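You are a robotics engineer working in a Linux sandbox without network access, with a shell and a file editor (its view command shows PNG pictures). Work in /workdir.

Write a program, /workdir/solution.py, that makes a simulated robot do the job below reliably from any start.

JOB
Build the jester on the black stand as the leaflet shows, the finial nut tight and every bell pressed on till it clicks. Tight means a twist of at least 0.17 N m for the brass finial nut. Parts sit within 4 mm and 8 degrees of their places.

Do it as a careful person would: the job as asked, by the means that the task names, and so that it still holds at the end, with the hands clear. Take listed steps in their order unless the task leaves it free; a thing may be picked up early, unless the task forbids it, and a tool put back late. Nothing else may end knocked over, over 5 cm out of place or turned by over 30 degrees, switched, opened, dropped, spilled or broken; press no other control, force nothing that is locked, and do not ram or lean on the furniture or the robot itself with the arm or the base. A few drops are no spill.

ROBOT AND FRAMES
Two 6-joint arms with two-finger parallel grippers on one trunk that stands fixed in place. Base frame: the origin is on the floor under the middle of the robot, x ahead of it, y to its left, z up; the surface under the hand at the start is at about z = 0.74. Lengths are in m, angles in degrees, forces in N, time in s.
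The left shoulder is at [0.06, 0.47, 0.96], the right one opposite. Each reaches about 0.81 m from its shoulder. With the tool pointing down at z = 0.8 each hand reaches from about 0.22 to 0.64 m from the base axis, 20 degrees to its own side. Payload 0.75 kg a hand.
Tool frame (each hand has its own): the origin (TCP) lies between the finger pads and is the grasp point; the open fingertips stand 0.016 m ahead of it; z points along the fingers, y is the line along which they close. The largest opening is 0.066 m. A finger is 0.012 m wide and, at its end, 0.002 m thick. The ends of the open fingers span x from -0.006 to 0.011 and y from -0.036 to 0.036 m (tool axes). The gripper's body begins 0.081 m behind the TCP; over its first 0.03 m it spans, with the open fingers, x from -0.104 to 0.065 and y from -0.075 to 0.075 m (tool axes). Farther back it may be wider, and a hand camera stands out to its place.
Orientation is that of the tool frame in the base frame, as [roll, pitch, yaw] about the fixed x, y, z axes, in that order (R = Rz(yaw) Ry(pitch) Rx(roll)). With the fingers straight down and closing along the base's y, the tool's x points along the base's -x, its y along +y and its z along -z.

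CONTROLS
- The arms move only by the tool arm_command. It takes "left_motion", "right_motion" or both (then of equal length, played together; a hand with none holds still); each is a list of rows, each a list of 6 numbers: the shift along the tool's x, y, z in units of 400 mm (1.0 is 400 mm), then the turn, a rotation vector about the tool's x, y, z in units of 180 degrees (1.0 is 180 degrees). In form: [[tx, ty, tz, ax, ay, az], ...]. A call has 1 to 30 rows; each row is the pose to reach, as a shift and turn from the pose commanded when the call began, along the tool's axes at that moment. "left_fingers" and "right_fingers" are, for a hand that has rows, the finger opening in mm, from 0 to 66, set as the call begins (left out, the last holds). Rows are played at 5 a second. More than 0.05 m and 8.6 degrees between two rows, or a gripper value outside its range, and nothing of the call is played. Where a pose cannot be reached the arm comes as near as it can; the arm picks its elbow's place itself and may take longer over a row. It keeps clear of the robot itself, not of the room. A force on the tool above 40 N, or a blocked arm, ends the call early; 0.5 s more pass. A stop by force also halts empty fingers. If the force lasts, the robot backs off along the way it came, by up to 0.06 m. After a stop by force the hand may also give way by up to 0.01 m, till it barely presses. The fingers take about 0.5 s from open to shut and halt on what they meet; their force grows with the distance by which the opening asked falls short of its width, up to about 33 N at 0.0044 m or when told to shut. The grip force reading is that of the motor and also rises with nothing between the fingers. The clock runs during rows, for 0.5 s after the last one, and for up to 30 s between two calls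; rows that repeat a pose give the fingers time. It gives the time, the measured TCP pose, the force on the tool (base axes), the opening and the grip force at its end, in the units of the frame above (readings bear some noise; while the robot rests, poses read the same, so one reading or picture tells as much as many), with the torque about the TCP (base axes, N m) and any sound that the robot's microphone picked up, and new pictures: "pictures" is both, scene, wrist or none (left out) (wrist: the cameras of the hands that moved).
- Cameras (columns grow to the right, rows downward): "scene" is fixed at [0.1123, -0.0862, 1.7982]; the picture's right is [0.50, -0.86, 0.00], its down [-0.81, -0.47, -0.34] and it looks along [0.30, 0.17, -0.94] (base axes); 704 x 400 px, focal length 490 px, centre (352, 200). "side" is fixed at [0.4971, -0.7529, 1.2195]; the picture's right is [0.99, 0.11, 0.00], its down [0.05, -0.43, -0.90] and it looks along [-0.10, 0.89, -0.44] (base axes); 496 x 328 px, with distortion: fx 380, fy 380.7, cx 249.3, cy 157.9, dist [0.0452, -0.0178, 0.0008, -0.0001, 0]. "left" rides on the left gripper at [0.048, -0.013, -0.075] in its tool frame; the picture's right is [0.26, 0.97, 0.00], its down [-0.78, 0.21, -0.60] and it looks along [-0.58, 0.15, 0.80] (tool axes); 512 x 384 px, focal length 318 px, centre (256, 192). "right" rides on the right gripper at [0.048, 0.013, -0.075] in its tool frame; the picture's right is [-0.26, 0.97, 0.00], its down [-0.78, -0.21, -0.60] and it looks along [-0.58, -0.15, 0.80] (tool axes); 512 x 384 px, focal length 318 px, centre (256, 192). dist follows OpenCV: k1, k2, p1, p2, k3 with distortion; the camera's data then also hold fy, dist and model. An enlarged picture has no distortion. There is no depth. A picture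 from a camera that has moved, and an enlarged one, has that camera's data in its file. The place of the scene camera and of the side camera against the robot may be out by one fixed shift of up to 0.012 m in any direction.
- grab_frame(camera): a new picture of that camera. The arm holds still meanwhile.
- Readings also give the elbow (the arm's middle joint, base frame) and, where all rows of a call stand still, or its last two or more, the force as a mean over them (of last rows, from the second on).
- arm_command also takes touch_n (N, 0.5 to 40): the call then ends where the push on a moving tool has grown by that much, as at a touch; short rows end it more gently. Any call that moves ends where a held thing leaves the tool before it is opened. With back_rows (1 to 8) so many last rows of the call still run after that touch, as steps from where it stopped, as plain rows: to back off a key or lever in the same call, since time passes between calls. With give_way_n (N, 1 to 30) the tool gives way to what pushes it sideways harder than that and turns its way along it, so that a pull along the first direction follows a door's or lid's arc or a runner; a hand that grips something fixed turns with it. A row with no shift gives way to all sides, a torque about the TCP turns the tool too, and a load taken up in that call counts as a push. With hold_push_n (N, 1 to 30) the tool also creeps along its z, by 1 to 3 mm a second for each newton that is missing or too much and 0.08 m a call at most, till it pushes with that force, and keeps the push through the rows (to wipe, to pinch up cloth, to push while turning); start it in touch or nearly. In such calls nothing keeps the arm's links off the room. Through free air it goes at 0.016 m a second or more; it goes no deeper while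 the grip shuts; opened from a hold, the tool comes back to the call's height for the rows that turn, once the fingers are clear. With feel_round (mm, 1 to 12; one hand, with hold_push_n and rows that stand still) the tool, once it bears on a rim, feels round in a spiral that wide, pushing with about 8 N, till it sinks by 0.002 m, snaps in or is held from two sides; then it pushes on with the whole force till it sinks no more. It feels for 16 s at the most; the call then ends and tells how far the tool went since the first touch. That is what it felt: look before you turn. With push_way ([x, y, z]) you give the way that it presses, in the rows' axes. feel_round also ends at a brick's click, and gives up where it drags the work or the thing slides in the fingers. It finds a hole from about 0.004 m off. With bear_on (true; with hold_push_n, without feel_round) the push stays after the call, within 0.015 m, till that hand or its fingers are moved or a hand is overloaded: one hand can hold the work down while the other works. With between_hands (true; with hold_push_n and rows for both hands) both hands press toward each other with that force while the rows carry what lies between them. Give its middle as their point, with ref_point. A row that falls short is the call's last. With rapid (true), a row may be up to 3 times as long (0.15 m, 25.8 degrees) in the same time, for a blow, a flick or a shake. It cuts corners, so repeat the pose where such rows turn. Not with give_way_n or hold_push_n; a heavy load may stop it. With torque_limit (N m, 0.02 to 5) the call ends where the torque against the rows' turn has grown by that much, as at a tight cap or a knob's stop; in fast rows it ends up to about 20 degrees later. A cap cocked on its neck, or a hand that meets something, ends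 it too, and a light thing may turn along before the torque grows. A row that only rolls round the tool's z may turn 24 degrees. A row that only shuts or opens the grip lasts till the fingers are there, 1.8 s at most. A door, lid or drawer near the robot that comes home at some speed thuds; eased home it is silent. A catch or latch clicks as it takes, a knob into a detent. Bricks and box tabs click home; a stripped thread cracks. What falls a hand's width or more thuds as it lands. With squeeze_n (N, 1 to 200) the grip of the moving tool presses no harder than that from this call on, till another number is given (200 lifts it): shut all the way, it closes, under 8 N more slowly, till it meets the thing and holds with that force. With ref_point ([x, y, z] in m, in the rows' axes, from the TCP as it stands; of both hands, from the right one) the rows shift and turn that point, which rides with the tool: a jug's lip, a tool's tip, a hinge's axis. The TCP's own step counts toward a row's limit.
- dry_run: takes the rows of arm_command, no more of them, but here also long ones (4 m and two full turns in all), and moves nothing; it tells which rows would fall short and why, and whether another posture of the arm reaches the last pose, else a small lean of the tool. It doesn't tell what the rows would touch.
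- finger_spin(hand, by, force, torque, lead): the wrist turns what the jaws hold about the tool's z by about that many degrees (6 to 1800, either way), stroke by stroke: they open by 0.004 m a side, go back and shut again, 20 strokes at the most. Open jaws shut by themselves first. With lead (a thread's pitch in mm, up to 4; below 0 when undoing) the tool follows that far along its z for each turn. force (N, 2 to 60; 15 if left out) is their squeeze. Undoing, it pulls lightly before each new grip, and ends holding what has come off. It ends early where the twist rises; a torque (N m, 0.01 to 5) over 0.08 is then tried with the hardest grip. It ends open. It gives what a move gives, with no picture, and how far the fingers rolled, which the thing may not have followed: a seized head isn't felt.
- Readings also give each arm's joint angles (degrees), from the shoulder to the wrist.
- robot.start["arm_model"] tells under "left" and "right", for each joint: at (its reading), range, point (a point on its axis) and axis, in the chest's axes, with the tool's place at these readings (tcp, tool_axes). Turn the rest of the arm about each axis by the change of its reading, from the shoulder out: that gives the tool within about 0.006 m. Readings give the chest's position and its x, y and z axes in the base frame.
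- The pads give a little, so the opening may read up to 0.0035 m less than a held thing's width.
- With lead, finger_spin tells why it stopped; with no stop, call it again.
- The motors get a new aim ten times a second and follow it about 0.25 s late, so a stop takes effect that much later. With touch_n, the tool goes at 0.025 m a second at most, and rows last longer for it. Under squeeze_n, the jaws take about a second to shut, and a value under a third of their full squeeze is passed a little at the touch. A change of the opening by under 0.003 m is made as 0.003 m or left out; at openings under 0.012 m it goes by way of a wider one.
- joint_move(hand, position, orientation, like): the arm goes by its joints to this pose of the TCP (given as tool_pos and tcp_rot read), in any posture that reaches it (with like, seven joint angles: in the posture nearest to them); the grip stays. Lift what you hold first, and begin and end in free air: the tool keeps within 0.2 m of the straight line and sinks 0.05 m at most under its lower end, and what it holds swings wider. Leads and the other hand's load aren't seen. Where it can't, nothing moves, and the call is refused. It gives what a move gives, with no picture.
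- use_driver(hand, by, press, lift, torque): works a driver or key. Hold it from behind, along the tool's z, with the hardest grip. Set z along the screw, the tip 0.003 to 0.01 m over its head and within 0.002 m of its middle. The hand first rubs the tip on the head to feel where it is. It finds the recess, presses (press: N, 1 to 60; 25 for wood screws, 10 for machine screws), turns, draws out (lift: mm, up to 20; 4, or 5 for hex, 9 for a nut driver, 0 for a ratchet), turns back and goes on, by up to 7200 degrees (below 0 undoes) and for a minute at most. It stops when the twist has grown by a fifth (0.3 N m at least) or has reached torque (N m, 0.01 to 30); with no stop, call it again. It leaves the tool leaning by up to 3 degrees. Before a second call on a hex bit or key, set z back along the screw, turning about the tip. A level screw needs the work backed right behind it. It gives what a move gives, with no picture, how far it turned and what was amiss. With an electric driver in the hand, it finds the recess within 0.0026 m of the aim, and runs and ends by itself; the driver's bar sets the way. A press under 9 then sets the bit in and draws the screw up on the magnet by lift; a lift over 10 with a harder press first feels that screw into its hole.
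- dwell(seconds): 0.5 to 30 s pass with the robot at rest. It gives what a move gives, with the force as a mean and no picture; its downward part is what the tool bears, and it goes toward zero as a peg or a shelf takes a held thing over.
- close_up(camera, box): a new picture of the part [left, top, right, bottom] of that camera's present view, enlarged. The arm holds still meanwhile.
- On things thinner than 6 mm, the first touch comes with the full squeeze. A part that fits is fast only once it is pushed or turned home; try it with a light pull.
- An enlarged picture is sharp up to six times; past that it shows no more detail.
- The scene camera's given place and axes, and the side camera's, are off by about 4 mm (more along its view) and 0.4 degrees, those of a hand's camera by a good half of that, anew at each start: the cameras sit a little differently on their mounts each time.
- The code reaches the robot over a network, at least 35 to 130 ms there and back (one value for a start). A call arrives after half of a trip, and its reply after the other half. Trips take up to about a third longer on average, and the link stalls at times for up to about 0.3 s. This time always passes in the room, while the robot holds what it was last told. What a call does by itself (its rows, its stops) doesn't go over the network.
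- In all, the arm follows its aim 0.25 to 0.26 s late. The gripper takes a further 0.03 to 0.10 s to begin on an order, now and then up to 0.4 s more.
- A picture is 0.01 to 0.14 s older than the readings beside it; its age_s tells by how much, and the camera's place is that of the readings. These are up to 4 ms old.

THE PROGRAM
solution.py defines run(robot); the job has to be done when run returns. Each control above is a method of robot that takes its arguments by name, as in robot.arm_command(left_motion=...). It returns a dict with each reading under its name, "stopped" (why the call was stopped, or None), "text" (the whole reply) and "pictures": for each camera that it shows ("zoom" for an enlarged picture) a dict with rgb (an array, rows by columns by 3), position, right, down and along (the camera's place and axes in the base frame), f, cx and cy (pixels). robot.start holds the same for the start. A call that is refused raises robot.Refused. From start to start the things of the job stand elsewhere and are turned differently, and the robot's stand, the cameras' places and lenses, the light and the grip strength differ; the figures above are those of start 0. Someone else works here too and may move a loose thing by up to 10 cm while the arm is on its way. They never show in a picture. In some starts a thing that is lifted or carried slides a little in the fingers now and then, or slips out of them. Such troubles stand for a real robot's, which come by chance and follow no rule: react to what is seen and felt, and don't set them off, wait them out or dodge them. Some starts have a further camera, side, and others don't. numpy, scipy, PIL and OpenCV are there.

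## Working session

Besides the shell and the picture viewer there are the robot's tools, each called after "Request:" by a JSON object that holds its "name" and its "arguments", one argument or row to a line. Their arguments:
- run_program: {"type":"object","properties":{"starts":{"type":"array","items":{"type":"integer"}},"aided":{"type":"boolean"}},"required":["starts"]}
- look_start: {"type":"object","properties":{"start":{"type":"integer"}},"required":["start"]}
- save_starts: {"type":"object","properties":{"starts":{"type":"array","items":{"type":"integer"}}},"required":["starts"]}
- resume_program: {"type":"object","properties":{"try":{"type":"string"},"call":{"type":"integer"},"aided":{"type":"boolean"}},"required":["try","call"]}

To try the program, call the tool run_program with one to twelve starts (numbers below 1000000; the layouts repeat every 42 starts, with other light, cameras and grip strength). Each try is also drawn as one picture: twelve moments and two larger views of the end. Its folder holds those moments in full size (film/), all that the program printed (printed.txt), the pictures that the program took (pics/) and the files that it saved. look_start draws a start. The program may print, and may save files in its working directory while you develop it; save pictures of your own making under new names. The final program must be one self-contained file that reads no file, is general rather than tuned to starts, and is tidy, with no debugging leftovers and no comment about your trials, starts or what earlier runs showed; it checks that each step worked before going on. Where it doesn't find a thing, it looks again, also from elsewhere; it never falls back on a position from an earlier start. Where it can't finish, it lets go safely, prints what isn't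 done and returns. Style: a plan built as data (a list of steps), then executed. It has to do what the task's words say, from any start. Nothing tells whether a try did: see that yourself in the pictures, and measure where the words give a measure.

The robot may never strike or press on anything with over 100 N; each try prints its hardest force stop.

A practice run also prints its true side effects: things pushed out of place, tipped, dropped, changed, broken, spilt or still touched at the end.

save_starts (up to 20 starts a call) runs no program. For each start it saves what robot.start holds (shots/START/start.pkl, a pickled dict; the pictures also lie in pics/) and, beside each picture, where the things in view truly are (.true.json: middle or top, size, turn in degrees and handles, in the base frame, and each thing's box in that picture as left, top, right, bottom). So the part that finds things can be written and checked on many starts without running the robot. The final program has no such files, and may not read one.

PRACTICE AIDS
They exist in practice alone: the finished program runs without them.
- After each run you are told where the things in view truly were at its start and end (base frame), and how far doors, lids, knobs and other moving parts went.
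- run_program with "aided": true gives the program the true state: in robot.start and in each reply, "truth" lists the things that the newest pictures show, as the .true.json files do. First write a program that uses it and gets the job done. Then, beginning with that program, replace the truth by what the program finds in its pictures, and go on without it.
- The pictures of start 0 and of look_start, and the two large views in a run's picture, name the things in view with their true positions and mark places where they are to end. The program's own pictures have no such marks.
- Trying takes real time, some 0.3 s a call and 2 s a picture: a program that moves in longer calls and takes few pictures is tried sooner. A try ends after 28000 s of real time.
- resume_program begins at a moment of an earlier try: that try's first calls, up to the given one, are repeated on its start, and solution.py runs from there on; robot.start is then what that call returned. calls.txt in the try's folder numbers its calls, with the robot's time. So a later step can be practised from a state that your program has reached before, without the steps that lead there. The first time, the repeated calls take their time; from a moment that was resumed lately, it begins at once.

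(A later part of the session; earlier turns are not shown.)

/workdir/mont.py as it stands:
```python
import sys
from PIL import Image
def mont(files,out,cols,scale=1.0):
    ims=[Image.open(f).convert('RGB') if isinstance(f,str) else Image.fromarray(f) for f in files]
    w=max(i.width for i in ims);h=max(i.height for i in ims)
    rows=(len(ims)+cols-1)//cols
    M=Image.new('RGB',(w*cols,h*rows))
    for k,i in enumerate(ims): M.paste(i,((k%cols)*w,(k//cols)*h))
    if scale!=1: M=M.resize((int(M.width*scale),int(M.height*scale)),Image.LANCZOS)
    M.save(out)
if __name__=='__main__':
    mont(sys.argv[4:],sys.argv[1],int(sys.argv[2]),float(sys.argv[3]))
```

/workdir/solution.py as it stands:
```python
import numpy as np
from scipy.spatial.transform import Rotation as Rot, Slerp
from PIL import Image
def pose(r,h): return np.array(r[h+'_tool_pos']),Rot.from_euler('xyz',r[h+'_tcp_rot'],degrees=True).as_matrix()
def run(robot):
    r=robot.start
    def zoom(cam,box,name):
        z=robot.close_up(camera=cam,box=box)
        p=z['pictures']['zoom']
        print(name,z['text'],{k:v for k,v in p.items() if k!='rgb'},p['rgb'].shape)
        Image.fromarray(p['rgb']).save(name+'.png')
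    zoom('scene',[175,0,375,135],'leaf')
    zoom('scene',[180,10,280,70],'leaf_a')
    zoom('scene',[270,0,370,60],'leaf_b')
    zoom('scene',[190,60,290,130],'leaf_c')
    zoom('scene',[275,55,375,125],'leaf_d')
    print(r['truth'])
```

View /workdir/v/m1.png

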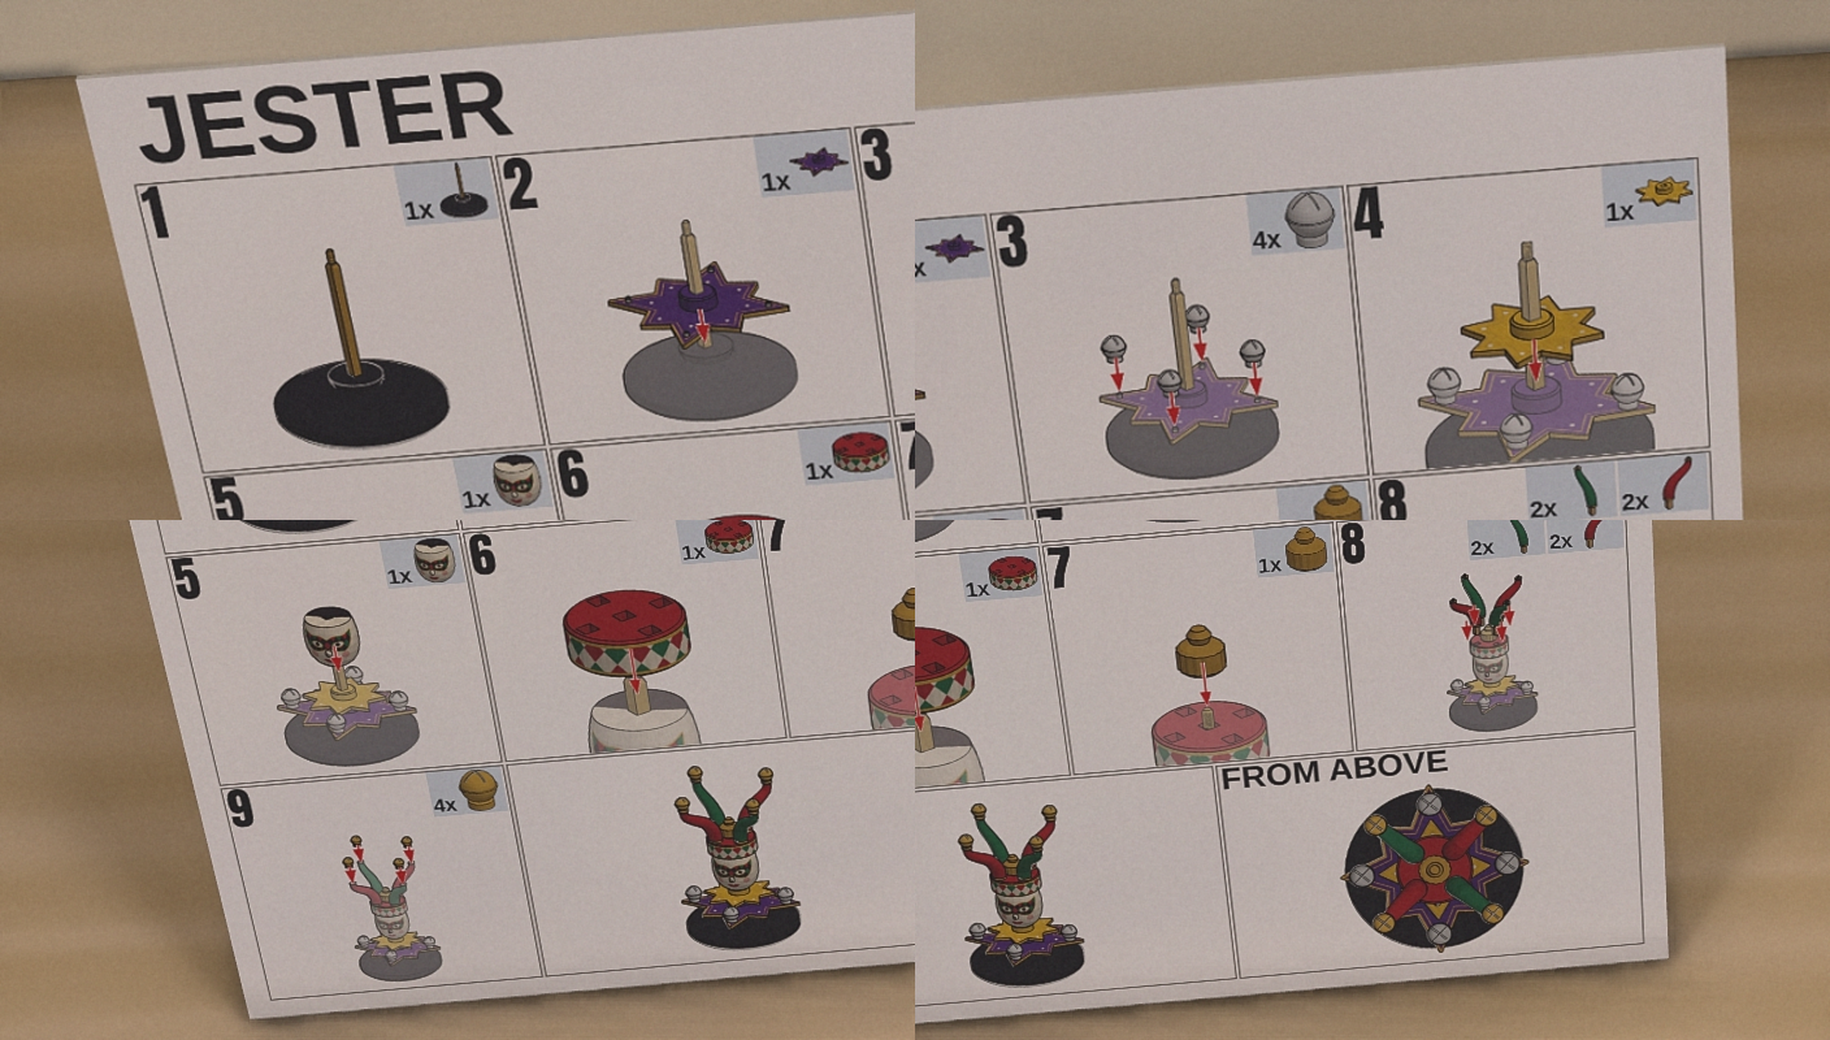

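```bash
cd /workdir; python3 - <<'E'
import json,glob,pickle,numpy as np
for s in range(20):
    T={}
    for f in glob.glob(f'shots/{s}/pics/*.true.json'):
        for t in json.load(open(f))['things']:
            T[(t['name'],tuple(t['centre']))]=t
    st=pickle.load(open(f'shots/{s}/start.pkl','rb'))
    o=[]
    for (n,c),t in T.items():
        if 'bell' in n: continue
        sh=n.split()[-1] if 'horn' not in n else n[0]+'H'
        o.append(f"{sh}({c[0]:.2f},{c[1]:.2f}"+(f",{c[2]:.3f},t{t['tilt']}" if 'horn' in n else f",y{t['yaw']:.0f}" if 'stand' in n else '')+')')
    b=np.array([c for (n,c) in T if 'bell' in n])
    print(s,' '.join(o),'bells',len(b),b.min(0),b.max(0),[t['tilt'] for (n,c),t in T.items() if 'bell' in n and t['tilt']>0],list(st['pictures']).count('side'),st['pictures']['scene']['position'].round(2),st['chest position'])
E
```

```text
0 stand(0.47,0.14,y-45) ruff(0.54,0.36) frill(0.43,0.51) head(0.38,0.41) crown(0.38,0.28) rH(0.55,-0.27,0.748,t59) gH(0.54,-0.14,0.796,t1) rH(0.60,-0.22,0.756,t90) gH(0.63,-0.19,0.754,t80) nut(0.33,0.52) bells 6 [ 0.303 -0.241  0.759] [0.404 0.212 0.76 ] [] 1 [ 0.11 -0.09  1.8 ] [-0.0002, 0.0001, 0.96]
1 stand(0.50,-0.03,y-167) ruff(0.55,0.22) frill(0.44,0.40) head(0.32,0.24) crown(0.38,0.12) rH(0.50,-0.10,0.766,t125) gH(0.63,-0.18,0.761,t121) rH(0.63,-0.14,0.754,t118) gH(0.66,-0.39,0.747,t90) nut(0.31,0.16) bells 6 [ 0.321 -0.435  0.748] [0.468 0.025 0.76 ] [76] 1 [-0.1  -0.38  1.72] [-0.0002, -0.0001, 0.96]
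2 stand(0.52,0.08,y-45) ruff(0.56,0.30) frill(0.48,0.48) head(0.42,0.35) crown(0.43,0.21) rH(0.67,-0.06,0.754,t110) gH(0.69,-0.18,0.751,t88) rH(0.66,-0.10,0.756,t90) gH(0.56,-0.41,0.747,t90) nut(0.34,0.49) bells 6 [ 0.361 -0.298  0.759] [0.47  0.051 0.76 ] [] 1 [0.92 0.73 1.47] [0.0, 0.0001, 0.9601]
3 stand(0.42,0.08,y-22) ruff(0.54,0.29) frill(0.35,0.49) head(0.33,0.31) crown(0.32,0.23) rH(0.51,-0.30,0.752,t66) gH(0.59,-0.29,0.752,t78) rH(0.59,-0.03,0.756,t90) gH(0.59,-0.10,0.756,t89) nut(0.43,0.29) bells 6 [ 0.297 -0.336  0.748] [0.438 0.039 0.76 ] [90] 1 [0.68 0.04 1.85] [0.0002, 0.0, 0.96]
4 stand(0.41,-0.09,y170) ruff(0.56,0.23) frill(0.43,0.27) head(0.32,0.19) crown(0.34,0.07) rH(0.58,-0.31,0.756,t90) gH(0.52,-0.34,0.796,t1) rH(0.57,-0.04,0.756,t90) gH(0.58,-0.36,0.756,t90) nut(0.48,0.13) bells 6 [ 0.283 -0.458  0.759] [ 0.438 -0.117  0.76 ] [] 1 [-0.08 -0.05  2.08] [-0.0, 0.0, 0.96]
5 stand(0.45,0.12,y138) ruff(0.51,0.40) frill(0.48,0.55) head(0.34,0.32) crown(0.30,0.13) rH(0.57,0.05,0.756,t92) gH(0.65,-0.25,0.747,t90) rH(0.59,-0.11,0.761,t68) gH(0.58,-0.15,0.756,t87) nut(0.29,0.45) bells 6 [ 0.291 -0.332  0.75 ] [ 0.489 -0.083  0.76 ] [90, 8] 1 [0.03 0.04 1.87] [0.0, 0.0001, 0.96]
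6 stand(0.38,0.08,y90) ruff(0.51,0.29) frill(0.42,0.44) head(0.29,0.36) crown(0.36,0.23) rH(0.58,0.11,0.756,t90) gH(0.60,-0.24,0.756,t90) rH(0.60,-0.12,0.756,t90) gH(0.55,0.05,0.756,t90) nut(0.29,0.18) bells 6 [ 0.295 -0.325  0.75 ] [0.476 0.039 0.76 ] [] 1 [0.71 0.3  1.76] [0.0, -0.0, 0.9599]
7 stand(0.46,0.10,y-46) ruff(0.51,0.31) frill(0.43,0.49) head(0.36,0.33) crown(0.37,0.23) rH(0.52,-0.07,0.796,t1) gH(0.58,-0.04,0.756,t90) rH(0.59,0.03,0.753,t80) gH(0.57,-0.16,0.756,t90) nut(0.33,0.49) bells 6 [ 0.298 -0.357  0.749] [0.496 0.063 0.76 ] [71] 1 [ 0.23 -0.73  1.4 ] [-0.0, 0.0, 0.96]
8 stand(0.46,-0.02,y-71) ruff(0.58,0.30) frill(0.44,0.40) head(0.34,0.28) crown(0.38,0.15) rH(0.57,-0.15,0.756,t90) gH(0.52,-0.36,0.771,t39) rH(0.58,-0.26,0.756,t90) gH(0.61,-0.07,0.753,t110) nut(0.31,0.36) bells 6 [ 0.282 -0.38   0.759] [0.424 0.08  0.76 ] [] 1 [0.23 0.06 1.83] [0.0001, 0.0002, 0.9601]
9 stand(0.49,0.06,y172) ruff(0.51,0.22) frill(0.47,0.47) head(0.33,0.31) crown(0.31,0.16) rH(0.58,-0.17,0.756,t90) gH(0.58,-0.10,0.756,t90) rH(0.50,-0.37,0.747,t90) gH(0.58,-0.28,0.756,t90) nut(0.36,0.47) bells 6 [ 0.285 -0.322  0.759] [ 0.422 -0.056  0.76 ] [] 1 [ 0.04 -0.82  1.23] [-0.0, 0.0, 0.9598]
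10 stand(0.42,0.12,y-86) ruff(0.58,0.43) frill(0.44,0.47) head(0.32,0.40) crown(0.44,0.34) rH(0.56,0.01,0.756,t90) gH(0.64,-0.15,0.748,t59) rH(0.60,-0.11,0.756,t90) gH(0.57,-0.30,0.748,t59) nut(0.32,0.30) bells 6 [ 0.298 -0.26   0.759] [0.421 0.079 0.76 ] [] 1 [0.22 0.17 1.84] [0.0, -0.0001, 0.9601]
11 stand(0.47,0.09,y-47) ruff(0.53,0.27) frill(0.40,0.47) head(0.32,0.34) crown(0.38,0.22) rH(0.63,-0.10,0.754,t104) gH(0.63,-0.14,0.748,t59) rH(0.53,-0.14,0.796,t1) gH(0.60,-0.29,0.751,t80) nut(0.30,0.42) bells 6 [ 0.295 -0.264  0.759] [0.329 0.137 0.76 ] [] 1 [0.69 0.02 1.84] [-0.0001, -0.0001, 0.96]
12 stand(0.46,0.09,y-47) ruff(0.52,0.28) frill(0.43,0.51) head(0.37,0.32) crown(0.37,0.23) rH(0.59,-0.15,0.756,t87) gH(0.61,-0.31,0.747,t81) rH(0.58,-0.04,0.756,t90) gH(0.54,-0.27,0.772,t44) nut(0.33,0.49) bells 6 [ 0.294 -0.213  0.759] [0.427 0.092 0.76 ] [] 1 [0.16 0.04 1.89] [-0.0, -0.0, 0.9599]
13 stand(0.39,0.07,y14) ruff(0.52,0.30) frill(0.34,0.47) head(0.34,0.33) crown(0.38,0.22) rH(0.52,-0.32,0.751,t85) gH(0.55,0.07,0.756,t90) rH(0.68,-0.14,0.747,t90) gH(0.50,0.04,0.756,t90) nut(0.36,0.39) bells 6 [ 0.306 -0.296  0.759] [ 0.446 -0.059  0.76 ] [] 1 [0.21 0.06 1.85] [0.0, 0.0, 0.9599]
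14 stand(0.46,0.04,y23) ruff(0.52,0.24) frill(0.42,0.47) head(0.37,0.27) crown(0.31,0.10) rH(0.59,-0.12,0.756,t90) gH(0.55,-0.32,0.756,t90) rH(0.60,-0.26,0.751,t81) gH(0.55,-0.22,0.777,t72) nut(0.35,0.38) bells 6 [ 0.311 -0.301  0.759] [ 0.39  -0.039  0.76 ] [] 1 [0.11 0.12 1.87] [-0.0002, 0.0001, 0.9598]
15 stand(0.46,0.08,y-45) ruff(0.56,0.28) frill(0.38,0.47) head(0.43,0.34) crown(0.37,0.22) rH(0.65,-0.13,0.747,t90) gH(0.56,-0.31,0.752,t70) rH(0.57,-0.07,0.756,t90) gH(0.55,-0.30,0.772,t95) nut(0.29,0.20) bells 6 [ 0.291 -0.303  0.759] [0.438 0.085 0.76 ] [] 1 [ 0.2  -0.02  1.85] [0.0, 0.0001, 0.9601]
16 stand(0.46,0.19,y-44) ruff(0.50,0.41) frill(0.46,0.56) head(0.36,0.41) crown(0.31,0.25) rH(0.57,0.06,0.756,t90) gH(0.59,-0.16,0.756,t90) rH(0.58,-0.05,0.757,t92) gH(0.58,-0.23,0.748,t59) nut(0.29,0.40) bells 6 [ 0.293 -0.264  0.748] [0.47  0.157 0.76 ] [76, 76] 1 [-0.11 -0.44  1.97] [-0.0001, -0.0, 0.9601]
17 stand(0.51,0.04,y-45) ruff(0.56,0.26) frill(0.48,0.38) head(0.36,0.27) crown(0.37,0.39) rH(0.59,-0.08,0.756,t90) gH(0.56,-0.38,0.748,t59) rH(0.67,-0.23,0.753,t112) gH(0.62,-0.27,0.771,t44) nut(0.44,0.27) bells 6 [ 0.341 -0.418  0.749] [ 0.479 -0.01   0.76 ] [90] 1 [0.61 0.15 1.83] [-0.0001, -0.0, 0.9601]
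18 stand(0.45,-0.00,y49) ruff(0.51,0.23) frill(0.49,0.40) head(0.36,0.24) crown(0.37,0.15) rH(0.61,0.01,0.751,t80) gH(0.58,-0.34,0.756,t90) rH(0.51,-0.39,0.756,t90) gH(0.58,-0.23,0.756,t90) nut(0.31,0.35) bells 6 [ 0.285 -0.369  0.759] [ 0.411 -0.041  0.76 ] [] 1 [0.22 0.   1.86] [0.0, 0.0, 0.9599]
19 stand(0.43,0.10,y175) ruff(0.56,0.30) frill(0.42,0.50) head(0.42,0.33) crown(0.32,0.22) rH(0.56,0.15,0.756,t90) gH(0.58,-0.26,0.756,t90) rH(0.54,0.08,0.756,t90) gH(0.62,-0.07,0.758,t123) nut(0.33,0.47) bells 6 [ 0.351 -0.321  0.75 ] [ 0.483 -0.012  0.76 ] [] 1 [ 0.23 -0.7   1.42] [-0.0, 0.0001, 0.96]
```

View /workdir/runs/002_start4/film.png

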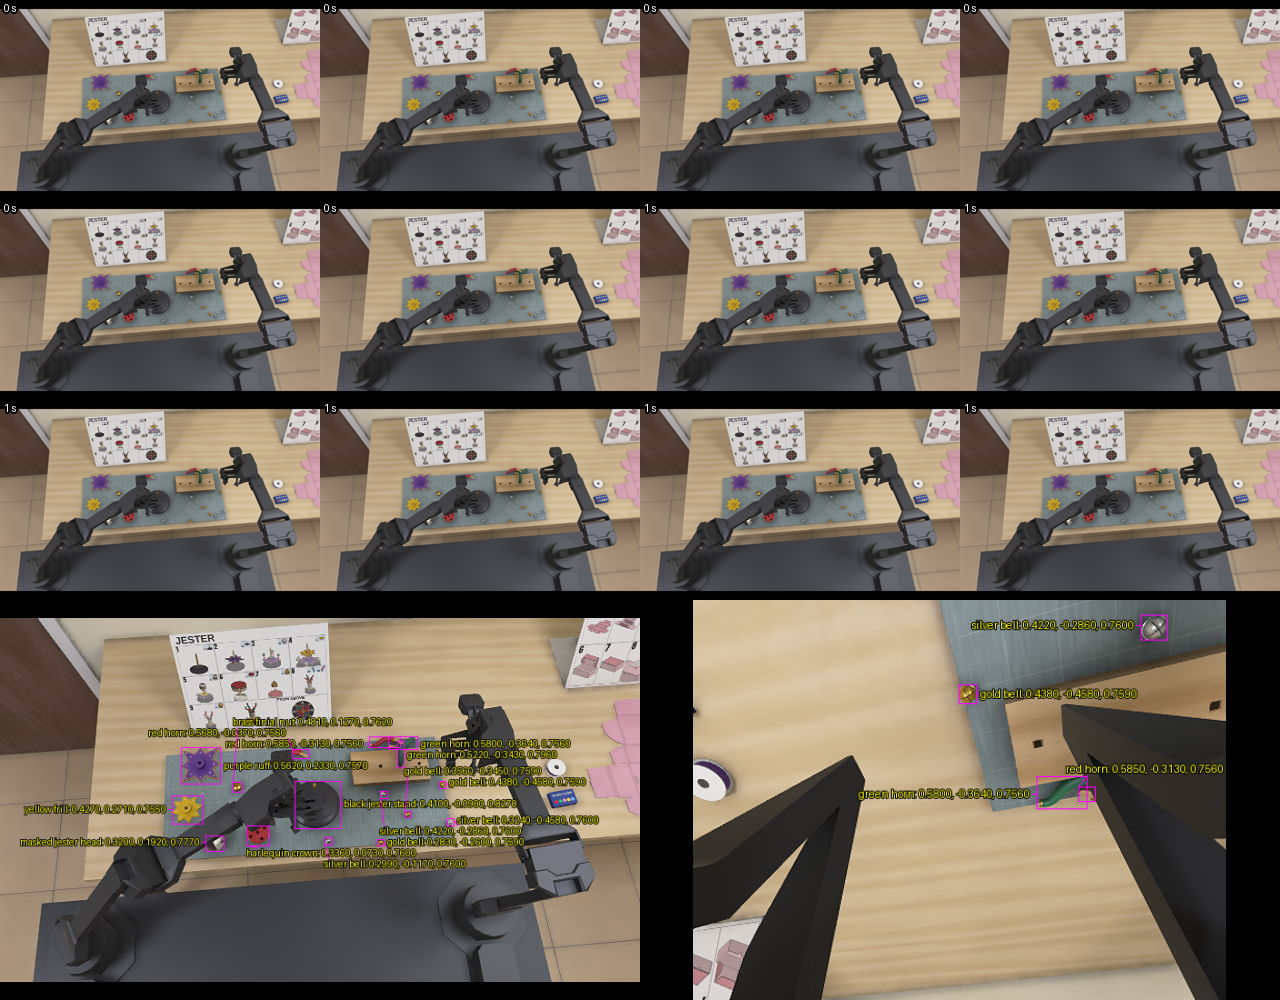

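```bash
cd /workdir; mkdir -p src exp; cat > src/kin0.py <<'E'
import time, pickle
import numpy as np, cv2
from scipy.spatial.transform import Rotation as Rot
from PIL import Image
A=np.array
def unit(v): return A(v,float)/np.linalg.norm(v)
def rv(v): return Rot.from_rotvec(v).as_matrix()
def rz(d): return rv([0,0,np.radians(d)])
def logr(R): return Rot.from_matrix(R).as_rotvec()
SH={'left':A([.06,.47,.96]),'right':A([.06,-.47,.96])}
def toolR(az,tilt,roll=0):
    return rz(az)@rv([0,-np.radians(tilt),0])@np.diag([-1.,1,-1])@rz(roll)
def azim(h,p): d=A(p)-SH[h]; return np.degrees(np.arctan2(d[1],d[0]))
class Bot:
    def __init__(s,robot): s.robot=robot; s.r=robot.start; s.log=[]
    def pose(s,h): return A(s.r[h+'_tool_pos']),Rot.from_euler('xyz',s.r[h+'_tcp_rot'],degrees=True).as_matrix()
    def rel(s,h,dp,dR=np.eye(3),n=None,hold=0,fingers=None,**kw):
        p,R=s.pose(h); t=R.T@A(dp,float); w=R.T@logr(dR)
        if n is None: n=int(max(1,np.ceil(np.linalg.norm(t)/.04),np.ceil(np.degrees(np.linalg.norm(w))/8)))
        rows=[list(t*k/n/.4)+list(w*k/n/np.pi) for k in range(1,n+1)]
        rows+=[rows[-1]]*hold
        kw[h+'_motion']=[[float(x) for x in r] for r in rows]
        if fingers is not None: kw[h+'_fingers']=fingers
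        s.r=s.robot.arm_command(**kw); return s.r
    def go(s,h,p,R,it=2,**kw):
        for i in range(it):
            p0,R0=s.pose(h); s.rel(h,A(p)-p0,R@R0.T,**kw)
            p0,R0=s.pose(h); print('go',h,((p0-p)*1e3).round(1),np.degrees(logr(R0@R.T)).round(1),s.r[h+'_force'],s.r['stopped'])
    def keep(s,name,pic,z):
        Image.fromarray(pic['rgb']).save(name+'.png')
        pickle.dump(dict(pic=pic,r={k:v for k,v in s.r.items() if k!='pictures'},truth=z.get('truth')),open(name+'.pkl','wb'))
        return pic
    def grab(s,c,name):
        z=s.robot.grab_frame(camera=c); return s.keep(name,z['pictures'][c],z)
    def zoom(s,c,box,name):
        z=s.robot.close_up(camera=c,box=[int(b) for b in box]); return s.keep(name,z['pictures']['zoom'],z)
def proj(pic,P):
    d=A(P)-pic['position']; z=d@pic['along']; return A([pic['cx']+pic['f']*(d@pic['right'])/z,pic['cy']+pic['f']*(d@pic['down'])/z]).T
E
cat > exp/e1.py <<'E'
def run(robot):
    b=Bot(robot); T=robot.start['truth']
    P={t['name'].split()[-1]:A(t['centre']) for t in T}
    b.go('right',[.3,-.4,1.0],toolR(10,0))
    h='left'
    for name in ['ruff','frill','head','crown','nut']:
        c=P[name]; R=toolR(azim(h,c),0)
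        b.go(h,c+[0,0,.05+(.03 if name=='head' else 0)]+R[:,0]*.03,R)
        b.grab(h,name+'_a')
        b.zoom(h,[150,90,362,249],name+'_az')
    c=P['stand']
    R=toolR(azim(h,c),30)
    b.go(h,A([c[0],c[1],.91])-R[:,2]*.04,R)
    b.grab(h,'stand_a'); b.zoom(h,[170,110,342,239],'stand_az')
    # stiction test
    for ax in range(3):
        for sgn in (1,-1):
            for k in range(8):
                d=np.zeros(3); d[ax]=.001*sgn
                r=b.rel(h,d); print(ax,sgn,r[h+'_tool_pos'],r[h+'_tcp_rot'],r[h+'_joint angles'],r[h+'_force'],r['t'])
    b.go('left',[.3,.55,1.0],toolR(10,0))
    sc=robot.start['pictures']
    for cam in ('scene','side'):
      for name in ['stand','ruff','horn']:
        u,v=proj(sc[cam],P[name]); b.zoom(cam,[u-50,v-33,u+50,v+33],cam+'_'+name)
E
cat src/kin0.py exp/e1.py > solution.py
```

```text
(no output)
```

Request:
{"name": "run_program", "arguments": {
  "starts": [0],
  "aided": true
}}

```text
start 0: the program ran to its end; ended at 68 s after 82 calls; force stops 0; side effects: none; picture: runs/003_start0/film.png
truly, at the start (base frame, m): black jester stand middle [0.47, 0.14, 0.827], turned -45.0 degrees; purple ruff middle [0.542, 0.363, 0.757], turned -160.0 degrees; yellow frill middle [0.427, 0.505, 0.755], turned -90.0 degrees; masked jester head middle [0.375, 0.409, 0.777], turned 92.0 degrees; harlequin crown middle [0.38, 0.275, 0.76], turned -70.0 degrees; red horn middle [0.549, -0.268, 0.748], turned 179.0 degrees; green horn middle [0.539, -0.138, 0.796], turned 0.0 degrees; red horn middle [0.601, -0.224, 0.756], turned 68.0 degrees; green horn middle [0.627, -0.192, 0.754], turned -122.0 degrees; brass finial nut middle [0.328, 0.519, 0.762], turned 119.0 degrees; silver bell middle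 [0.34, 0.16, 0.76], turned -56.0 degrees; gold bell middle [0.34, -0.013, 0.759], turned 38.0 degrees; silver bell middle [0.303, 0.113, 0.76], turned 35.0 degrees; gold bell middle [0.404, -0.241, 0.759], turned 13.0 degrees; silver bell middle [0.303, -0.203, 0.76], turned 14.0 degrees; gold bell middle [0.305, 0.212, 0.759], turned -162.0 degrees
truly, at the end (base frame, m): black jester stand middle [0.47, 0.14, 0.827], turned -45.0 degrees; purple ruff middle [0.542, 0.363, 0.757], turned -160.0 degrees; yellow frill middle [0.427, 0.505, 0.755], turned -90.0 degrees; masked jester head middle [0.37, 0.426, 0.777], turned 38.0 degrees; harlequin crown middle [0.38, 0.275, 0.76], turned -70.0 degrees; red horn middle [0.549, -0.268, 0.748], turned 179.0 degrees; green horn middle [0.539, -0.138, 0.796], turned 0.0 degrees; red horn middle [0.601, -0.224, 0.756], turned 68.0 degrees; green horn middle [0.627, -0.192, 0.754], turned -122.0 degrees; brass finial nut middle [0.328, 0.519, 0.762], turned 119.0 degrees; silver bell middle [0.34, 0.16, 0.76], turned -56.0 degrees; gold bell middle [0.34, -0.013, 0.759], turned 38.0 degrees; silver bell middle [0.303, 0.113, 0.76], turned 35.0 degrees; gold bell middle [0.404, -0.241, 0.759], turned 13.0 degrees; silver bell middle [0.303, -0.203, 0.76], turned 14.0 degrees; gold bell middle [0.305, 0.212, 0.759], turned -162.0 degrees
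] [179.7, 28.7, 140.8] [38.7, 15.5, 0.0, 99.1, 0.0, 36.7, -0.5] [-1.4, 1.9, -4.0] 45.8
1 -1 [0.4548, 0.1532, 0.9329] [179.8, 28.7, 140.8] [38.8, 15.5, 0.0, 99.1, -0.1, 36.7, -0.3] [-0.5, 0.8, -4.1] 46.7
1 -1 [0.4547, 0.1522, 0.9333] [179.8, 28.8, 140.9] [38.9, 15.5, 0.0, 99.0, -0.2, 36.7, -0.1] [-3.0, 2.8, -4.2] 47.5
1 -1 [0.4546, 0.1511, 0.9341] [179.8, 28.9, 140.9] [39.0, 15.5, 0.0, 98.9, -0.3, 36.8, 0.1] [-2.6, 2.4, -4.7] 48.4
1 -1 [0.4548, 0.1504, 0.9353] [179.8, 29.0, 140.9] [39.1, 15.5, 0.0, 98.7, -0.4, 36.8, 0.3] [-3.4, 2.3, -3.8] 49.2
2 1 [0.4544, 0.1503, 0.9354] [179.8, 28.9, 140.9] [39.2, 15.5, 0.0, 98.7, -0.4, 36.9, 0.4] [-2.6, 3.0, -5.0] 50.0
2 1 [0.4544, 0.15, 0.9357] [179.8, 28.9, 140.9] [39.2, 15.5, 0.0, 98.6, -0.4, 37.1, 0.4] [-2.9, 2.3, -4.1] 50.9
2 1 [0.454, 0.1499, 0.936] [179.8, 28.7, 140.9] [39.2, 15.5, 0.0, 98.4, -0.5, 37.3, 0.4] [-1.6, 2.2, -4.5] 51.7
2 1 [0.454, 0.1498, 0.9366] [179.8, 28.6, 140.9] [39.2, 15.5, 0.0, 98.3, -0.5, 37.6, 0.4] [-3.0, 2.0, -4.8] 52.6
2 1 [0.454, 0.1499, 0.9368] [179.7, 28.6, 140.9] [39.2, 15.5, 0.0, 98.2, -0.5, 37.7, 0.4] [-2.2, 2.3, -4.3] 53.4
2 1 [0.4539, 0.1499, 0.9371] [179.7, 28.5, 140.9] [39.2, 15.5, 0.0, 98.1, -0.5, 37.9, 0.4] [-2.5, 1.9, -4.4] 54.2
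2 1 [0.4541, 0.1498, 0.9379] [179.7, 28.4, 140.8] [39.2, 15.5, 0.0, 97.9, -0.5, 38.2, 0.4] [-2.5, 1.7, -5.5] 55.1
2 1 [0.454, 0.1499, 0.938] [179.7, 28.3, 140.8] [39.2, 15.5, 0.0, 97.9, -0.5, 38.3, 0.4] [-0.7, 0.4, -4.4] 55.9
2 -1 [0.454, 0.1499, 0.938] [179.7, 28.3, 140.8] [39.2, 15.5, 0.0, 97.9, -0.5, 38.3, 0.4] [0.2, 0.4, -4.1] 56.8
2 -1 [0.4544, 0.1497, 0.9385] [179.7, 28.4, 140.8] [39.2, 15.5, 0.0, 97.8, -0.5, 38.3, 0.4] [-2.1, 1.4, -3.0] 57.6
2 -1 [0.4547, 0.1494, 0.9387] [179.7, 28.5, 140.8] [39.2, 15.5, 0.0, 97.8, -0.5, 38.2, 0.4] [0.7, -0.6, -1.6] 58.5
2 -1 [0.4549, 0.1492, 0.9389] [179.7, 28.6, 140.8] [39.2, 15.5, 0.0, 97.8, -0.5, 38.1, 0.4] [-0.2, 0.4, -1.4] 59.3
2 -1 [0.4553, 0.1488, 0.9391] [179.7, 28.8, 140.8] [39.2, 15.5, 0.0, 97.8, -0.5, 37.9, 0.4] [-1.7, 0.7, -1.0] 60.1
2 -1 [0.4559, 0.1485, 0.9393] [179.7, 29.0, 140.8] [39.2, 15.5, 0.0, 97.8, -0.5, 37.7, 0.3] [2.0, -1.7, -0.4] 61.0
2 -1 [0.4563, 0.1481, 0.9396] [179.7, 29.2, 140.8] [39.2, 15.5, 0.0, 97.8, -0.5, 37.5, 0.4] [4.0, -2.4, -0.6] 61.8
2 -1 [0.4564, 0.1481, 0.9402] [179.7, 29.3, 140.8] [39.2, 15.5, 0.0, 97.8, -0.5, 37.4, 0.4] [1.4, -1.1, 0.3] 62.7
go left [ 0.  -1.8 -6.2] [-1.9 -0.4 -0.5] [-2.9, -1.3, -4.9] None
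go left [-1.   2.  -2.8] [-0.2  0.4  0.2] [-0.5, 0.2, -5.0] None
```

```bash
cd /workdir; cat runs/003*/printed.txt; head -20 runs/003*/calls.txt
```

```text
go right [ 1.8  1.7 -2.4] [0.5 0.5 0.3] [6.5, 1.8, 2.6] None
go right [ 0.7 -1.4  0.5] [ 0.2 -0.3 -0.3] [6.3, 1.1, 1.4] None
go left [-5.1 -0.5  2.2] [0.2 0.4 0. ] [-9.0, 2.2, 1.1] None
go left [ 2.5 -0.1 -1.4] [-0.  -0.1 -0.3] [-7.8, 1.5, 2.1] None
go left [ 2.9 -4.7 -8.1] [-0.6  0.9 -0. ] [7.5, 0.5, -3.5] None
go left [-1.5  1.2  0.5] [-0.2 -0.3  0.1] [8.1, 1.1, -3.2] None
go left [2.2 1.8 2.1] [ 0.8 -0.7  0.6] [7.6, 0.0, -2.1] None
go left [-1.4 -1.   1.2] [-0.1  0.  -0.2] [7.8, -2.3, -3.0] None
go left [-0.7  5.2  4.6] [ 0.2 -0.4  0.2] [-5.7, 3.5, 1.7] None
go left [-0.1 -0.4 -0.7] [-0.1 -0.1  0.1] [-5.7, 4.0, 2.0] None
go left [ 2.2 -6.5 -5.2] [-0.7  0.8 -1. ] [7.7, 0.9, -2.7] None
go left [-0.4  0.4 -0.1] [ 0.1 -0.2  0.4] [6.8, 0.8, -3.1] None
go left [-2.2  8.9  0.4] [ 0.8 -0.4  0.5] [-6.4, 5.1, -1.7] None
go left [ 0.6 -1.8  2.2] [ 0.  -0.1 -0.2] [-7.0, 5.7, -2.4] None
0 1 [0.4559, 0.1499, 0.9462] [179.8, 30.1, 140.9] [39.0, 14.4, 0.0, 98.5, -0.3, 37.0, 0.2] [-6.7, 5.8, -0.9] 23.1
0 1 [0.457, 0.149, 0.9456] [179.8, 30.1, 140.9] [39.0, 14.8, 0.0, 98.1, -0.3, 37.0, 0.2] [-7.6, 6.2, -0.8] 24.0
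0 1 [0.457, 0.149, 0.9455] [179.8, 30.1, 140.9] [39.0, 14.8, 0.0, 98.1, -0.3, 37.0, 0.2] [-7.2, 6.4, -2.1] 24.8
0 1 [0.4581, 0.1479, 0.9452] [179.7, 30.1, 140.7] [39.0, 15.0, 0.0, 97.8, -0.3, 37.1, -0.1] [-7.6, 5.4, -0.3] 25.6
0 1 [0.4581, 0.1479, 0.9452] [179.7, 30.1, 140.7] [39.0, 15.0, 0.0, 97.8, -0.3, 37.1, -0.1] [-7.6, 4.3, -1.3] 26.5
0 1 [0.46, 0.1473, 0.9451] [179.7, 30.1, 140.7] [39.0, 15.4, 0.0, 97.3, -0.2, 37.3, -0.2] [-7.7, 5.2, -1.0] 27.3
0 1 [0.4611, 0.1472, 0.9451] [179.7, 30.1, 140.6] [38.8, 15.5, 0.0, 97.1, -0.1, 37.3, -0.4] [-7.4, 6.0, -1.2] 28.2
0 1 [0.4613, 0.1472, 0.9452] [179.7, 30.1, 140.6] [38.8, 15.5, 0.0, 97.0, -0.1, 37.3, -0.5] [-7.6, 5.7, -1.9] 29.0
0 -1 [0.4613, 0.1472, 0.9451] [179.7, 30.1, 140.6] [38.8, 15.5, 0.0, 97.0, -0.1, 37.3, -0.5] [-6.0, 4.9, -0.2] 29.9
0 -1 [0.4613, 0.1472, 0.9451] [179.7, 30.1, 140.7] [38.8, 15.5, 0.0, 97.0, -0.1, 37.3, -0.4] [-4.5, 3.8, -0.1] 30.7
0 -1 [0.4613, 0.1472, 0.9451] [179.7, 30.1, 140.7] [38.8, 15.5, 0.0, 97.0, -0.1, 37.3, -0.4] [-1.4, 1.0, 0.7] 31.5
0 -1 [0.4612, 0.1472, 0.9451] [179.8, 30.1, 140.9] [38.8, 15.5, 0.0, 97.0, -0.2, 37.3, -0.2] [1.5, 0.2, 1.5] 32.4
0 -1 [0.461, 0.1469, 0.9451] [179.8, 30.1, 140.9] [38.9, 15.5, 0.0, 97.0, -0.2, 37.3, -0.1] [3.4, -2.1, 2.0] 33.2
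0 -1 [0.4605, 0.1465, 0.9447] [179.8, 30.1, 140.9] [39.0, 15.5, 0.0, 97.1, -0.3, 37.3, 0.1] [5.2, -3.0, 1.6] 34.1
0 -1 [0.4589, 0.1471, 0.9432] [179.8, 29.8, 140.9] [39.1, 15.5, 0.0, 97.4, -0.4, 37.3, 0.2] [5.3, -3.6, 1.0] 34.9
0 -1 [0.4576, 0.147, 0.9416] [179.8, 29.7, 140.9] [39.2, 15.5, 0.0, 97.6, -0.5, 37.3, 0.4] [4.5, -4.9, 2.0] 35.7
1 1 [0.4564, 0.1479, 0.9396] [179.7, 29.4, 140.9] [39.2, 15.5, 0.0, 97.9, -0.5, 37.2, 0.4] [6.4, -4.2, 1.0] 36.6
1 1 [0.4564, 0.1478, 0.9394] [179.7, 29.4, 140.8] [39.2, 15.5, 0.0, 98.0, -0.5, 37.1, 0.3] [5.5, -4.3, 1.4] 37.4
1 1 [0.4558, 0.1487, 0.938] [179.7, 29.3, 140.7] [39.2, 15.5, 0.0, 98.2, -0.4, 37.0, 0.1] [6.4, -6.7, 1.0] 38.3
1 1 [0.4558, 0.1499, 0.937] [179.7, 29.2, 140.7] [39.0, 15.5, 0.0, 98.5, -0.3, 36.9, -0.1] [6.1, -5.4, 0.5] 39.1
1 1 [0.4557, 0.1506, 0.9359] [179.7, 29.1, 140.7] [38.9, 15.5, 0.0, 98.6, -0.2, 36.9, -0.2] [6.4, -5.4, 0.1] 40.0
1 1 [0.4556, 0.1515, 0.9349] [179.7, 28.9, 140.6] [38.9, 15.5, 0.0, 98.7, -0.1, 36.8, -0.4] [6.8, -6.7, 0.5] 40.8
1 1 [0.4561, 0.1531, 0.9344] [179.7, 28.9, 140.6] [38.7, 15.5, 0.0, 98.8, 0.1, 36.8, -0.7] [8.3, -6.8, -0.4] 41.6
1 1 [0.4557, 0.154, 0.9328] [179.7, 28.7, 140.6] [38.6, 15.5, 0.0, 99.1, 0.1, 36.7, -0.8] [7.0, -6.1, 0.5] 42.5
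1 -1 [0.4557, 0.154, 0.9327] [179.7, 28.7, 140.6] [38.6, 15.5, 0.0, 99.1, 0.1, 36.7, -0.8] [5.5, -4.8, -0.3] 43.3
1 -1 [0.4557, 0.154, 0.9327] [179.7, 28.7, 140.7] [38.6, 15.5, 0.0, 99.1, 0.1, 36.7, -0.8] [3.1, -3.0, -1.0] 44.2
1 -1 [0.4557, 0.154, 0.9327] [179.7, 28.7, 140.7] [38.6, 15.5, 0.0, 99.1, 0.1, 36.7, -0.7] [0.7, -0.6, -2.2] 45.0
1 -1 [0.4554, 0.1536, 0.9327] [179.7, 28.7, 140.8] [38.7, 15.5, 0.0, 99.1, 0.0, 36.7, -0.5] [-1.4, 1.9, -4.0] 45.8
1 -1 [0.4548, 0.1532, 0.9329] [179.8, 28.7, 140.8] [38.8, 15.5, 0.0, 99.1, -0.1, 36.7, -0.3] [-0.5, 0.8, -4.1] 46.7
1 -1 [0.4547, 0.1522, 0.9333] [179.8, 28.8, 140.9] [38.9, 15.5, 0.0, 99.0, -0.2, 36.7, -0.1] [-3.0, 2.8, -4.2] 47.5
1 -1 [0.4546, 0.1511, 0.9341] [179.8, 28.9, 140.9] [39.0, 15.5, 0.0, 98.9, -0.3, 36.8, 0.1] [-2.6, 2.4, -4.7] 48.4
1 -1 [0.4548, 0.1504, 0.9353] [179.8, 29.0, 140.9] [39.1, 15.5, 0.0, 98.7, -0.4, 36.8, 0.3] [-3.4, 2.3, -3.8] 49.2
2 1 [0.4544, 0.1503, 0.9354] [179.8, 28.9, 140.9] [39.2, 15.5, 0.0, 98.7, -0.4, 36.9, 0.4] [-2.6, 3.0, -5.0] 50.0
2 1 [0.4544, 0.15, 0.9357] [179.8, 28.9, 140.9] [39.2, 15.5, 0.0, 98.6, -0.4, 37.1, 0.4] [-2.9, 2.3, -4.1] 50.9
2 1 [0.454, 0.1499, 0.936] [179.8, 28.7, 140.9] [39.2, 15.5, 0.0, 98.4, -0.5, 37.3, 0.4] [-1.6, 2.2, -4.5] 51.7
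2 1 [0.454, 0.1498, 0.9366] [179.8, 28.6, 140.9] [39.2, 15.5, 0.0, 98.3, -0.5, 37.6, 0.4] [-3.0, 2.0, -4.8] 52.6
2 1 [0.454, 0.1499, 0.9368] [179.7, 28.6, 140.9] [39.2, 15.5, 0.0, 98.2, -0.5, 37.7, 0.4] [-2.2, 2.3, -4.3] 53.4
2 1 [0.4539, 0.1499, 0.9371] [179.7, 28.5, 140.9] [39.2, 15.5, 0.0, 98.1, -0.5, 37.9, 0.4] [-2.5, 1.9, -4.4] 54.2
2 1 [0.4541, 0.1498, 0.9379] [179.7, 28.4, 140.8] [39.2, 15.5, 0.0, 97.9, -0.5, 38.2, 0.4] [-2.5, 1.7, -5.5] 55.1
2 1 [0.454, 0.1499, 0.938] [179.7, 28.3, 140.8] [39.2, 15.5, 0.0, 97.9, -0.5, 38.3, 0.4] [-0.7, 0.4, -4.4] 55.9
2 -1 [0.454, 0.1499, 0.938] [179.7, 28.3, 140.8] [39.2, 15.5, 0.0, 97.9, -0.5, 38.3, 0.4] [0.2, 0.4, -4.1] 56.8
2 -1 [0.4544, 0.1497, 0.9385] [179.7, 28.4, 140.8] [39.2, 15.5, 0.0, 97.8, -0.5, 38.3, 0.4] [-2.1, 1.4, -3.0] 57.6
2 -1 [0.4547, 0.1494, 0.9387] [179.7, 28.5, 140.8] [39.2, 15.5, 0.0, 97.8, -0.5, 38.2, 0.4] [0.7, -0.6, -1.6] 58.5
2 -1 [0.4549, 0.1492, 0.9389] [179.7, 28.6, 140.8] [39.2, 15.5, 0.0, 97.8, -0.5, 38.1, 0.4] [-0.2, 0.4, -1.4] 59.3
2 -1 [0.4553, 0.1488, 0.9391] [179.7, 28.8, 140.8] [39.2, 15.5, 0.0, 97.8, -0.5, 37.9, 0.4] [-1.7, 0.7, -1.0] 60.1
2 -1 [0.4559, 0.1485, 0.9393] [179.7, 29.0, 140.8] [39.2, 15.5, 0.0, 97.8, -0.5, 37.7, 0.3] [2.0, -1.7, -0.4] 61.0
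2 -1 [0.4563, 0.1481, 0.9396] [179.7, 29.2, 140.8] [39.2, 15.5, 0.0, 97.8, -0.5, 37.5, 0.4] [4.0, -2.4, -0.6] 61.8
2 -1 [0.4564, 0.1481, 0.9402] [179.7, 29.3, 140.8] [39.2, 15.5, 0.0, 97.8, -0.5, 37.4, 0.4] [1.4, -1.1, 0.3] 62.7
go left [ 0.  -1.8 -6.2] [-1.9 -0.4 -0.5] [-2.9, -1.3, -4.9] None
go left [-1.   2.  -2.8] [-0.2  0.4  0.2] [-0.5, 0.2, -5.0] None
1 2.4 s arm_command
2 3.2 s arm_command
3 5.1 s arm_command
4 5.9 s arm_command
5 6.1 s grab_frame
6 6.3 s close_up
7 8.1 s arm_command
8 8.9 s arm_command
9 9.0 s grab_frame
10 9.3 s close_up
11 10.7 s arm_command
12 11.5 s arm_command
13 11.6 s grab_frame
14 11.9 s close_up
15 13.4 s arm_command
16 14.3 s arm_command
17 14.4 s grab_frame
18 14.6 s close_up
19 16.6 s arm_command
20 17.4 s arm_command
```

```bash
cd /workdir/runs/003*; python3 ../../mont.py ../../v/m1.png 4 0.98 ruff_a.png ruff_az.png frill_a.png frill_az.png head_a.png head_az.png crown_a.png crown_az.png nut_a.png nut_az.png stand_a.png stand_az.png; python3 ../../mont.py ../../v/m2.png 3 0.9 scene_*.png side_*.png
```

```text
(no output)
```

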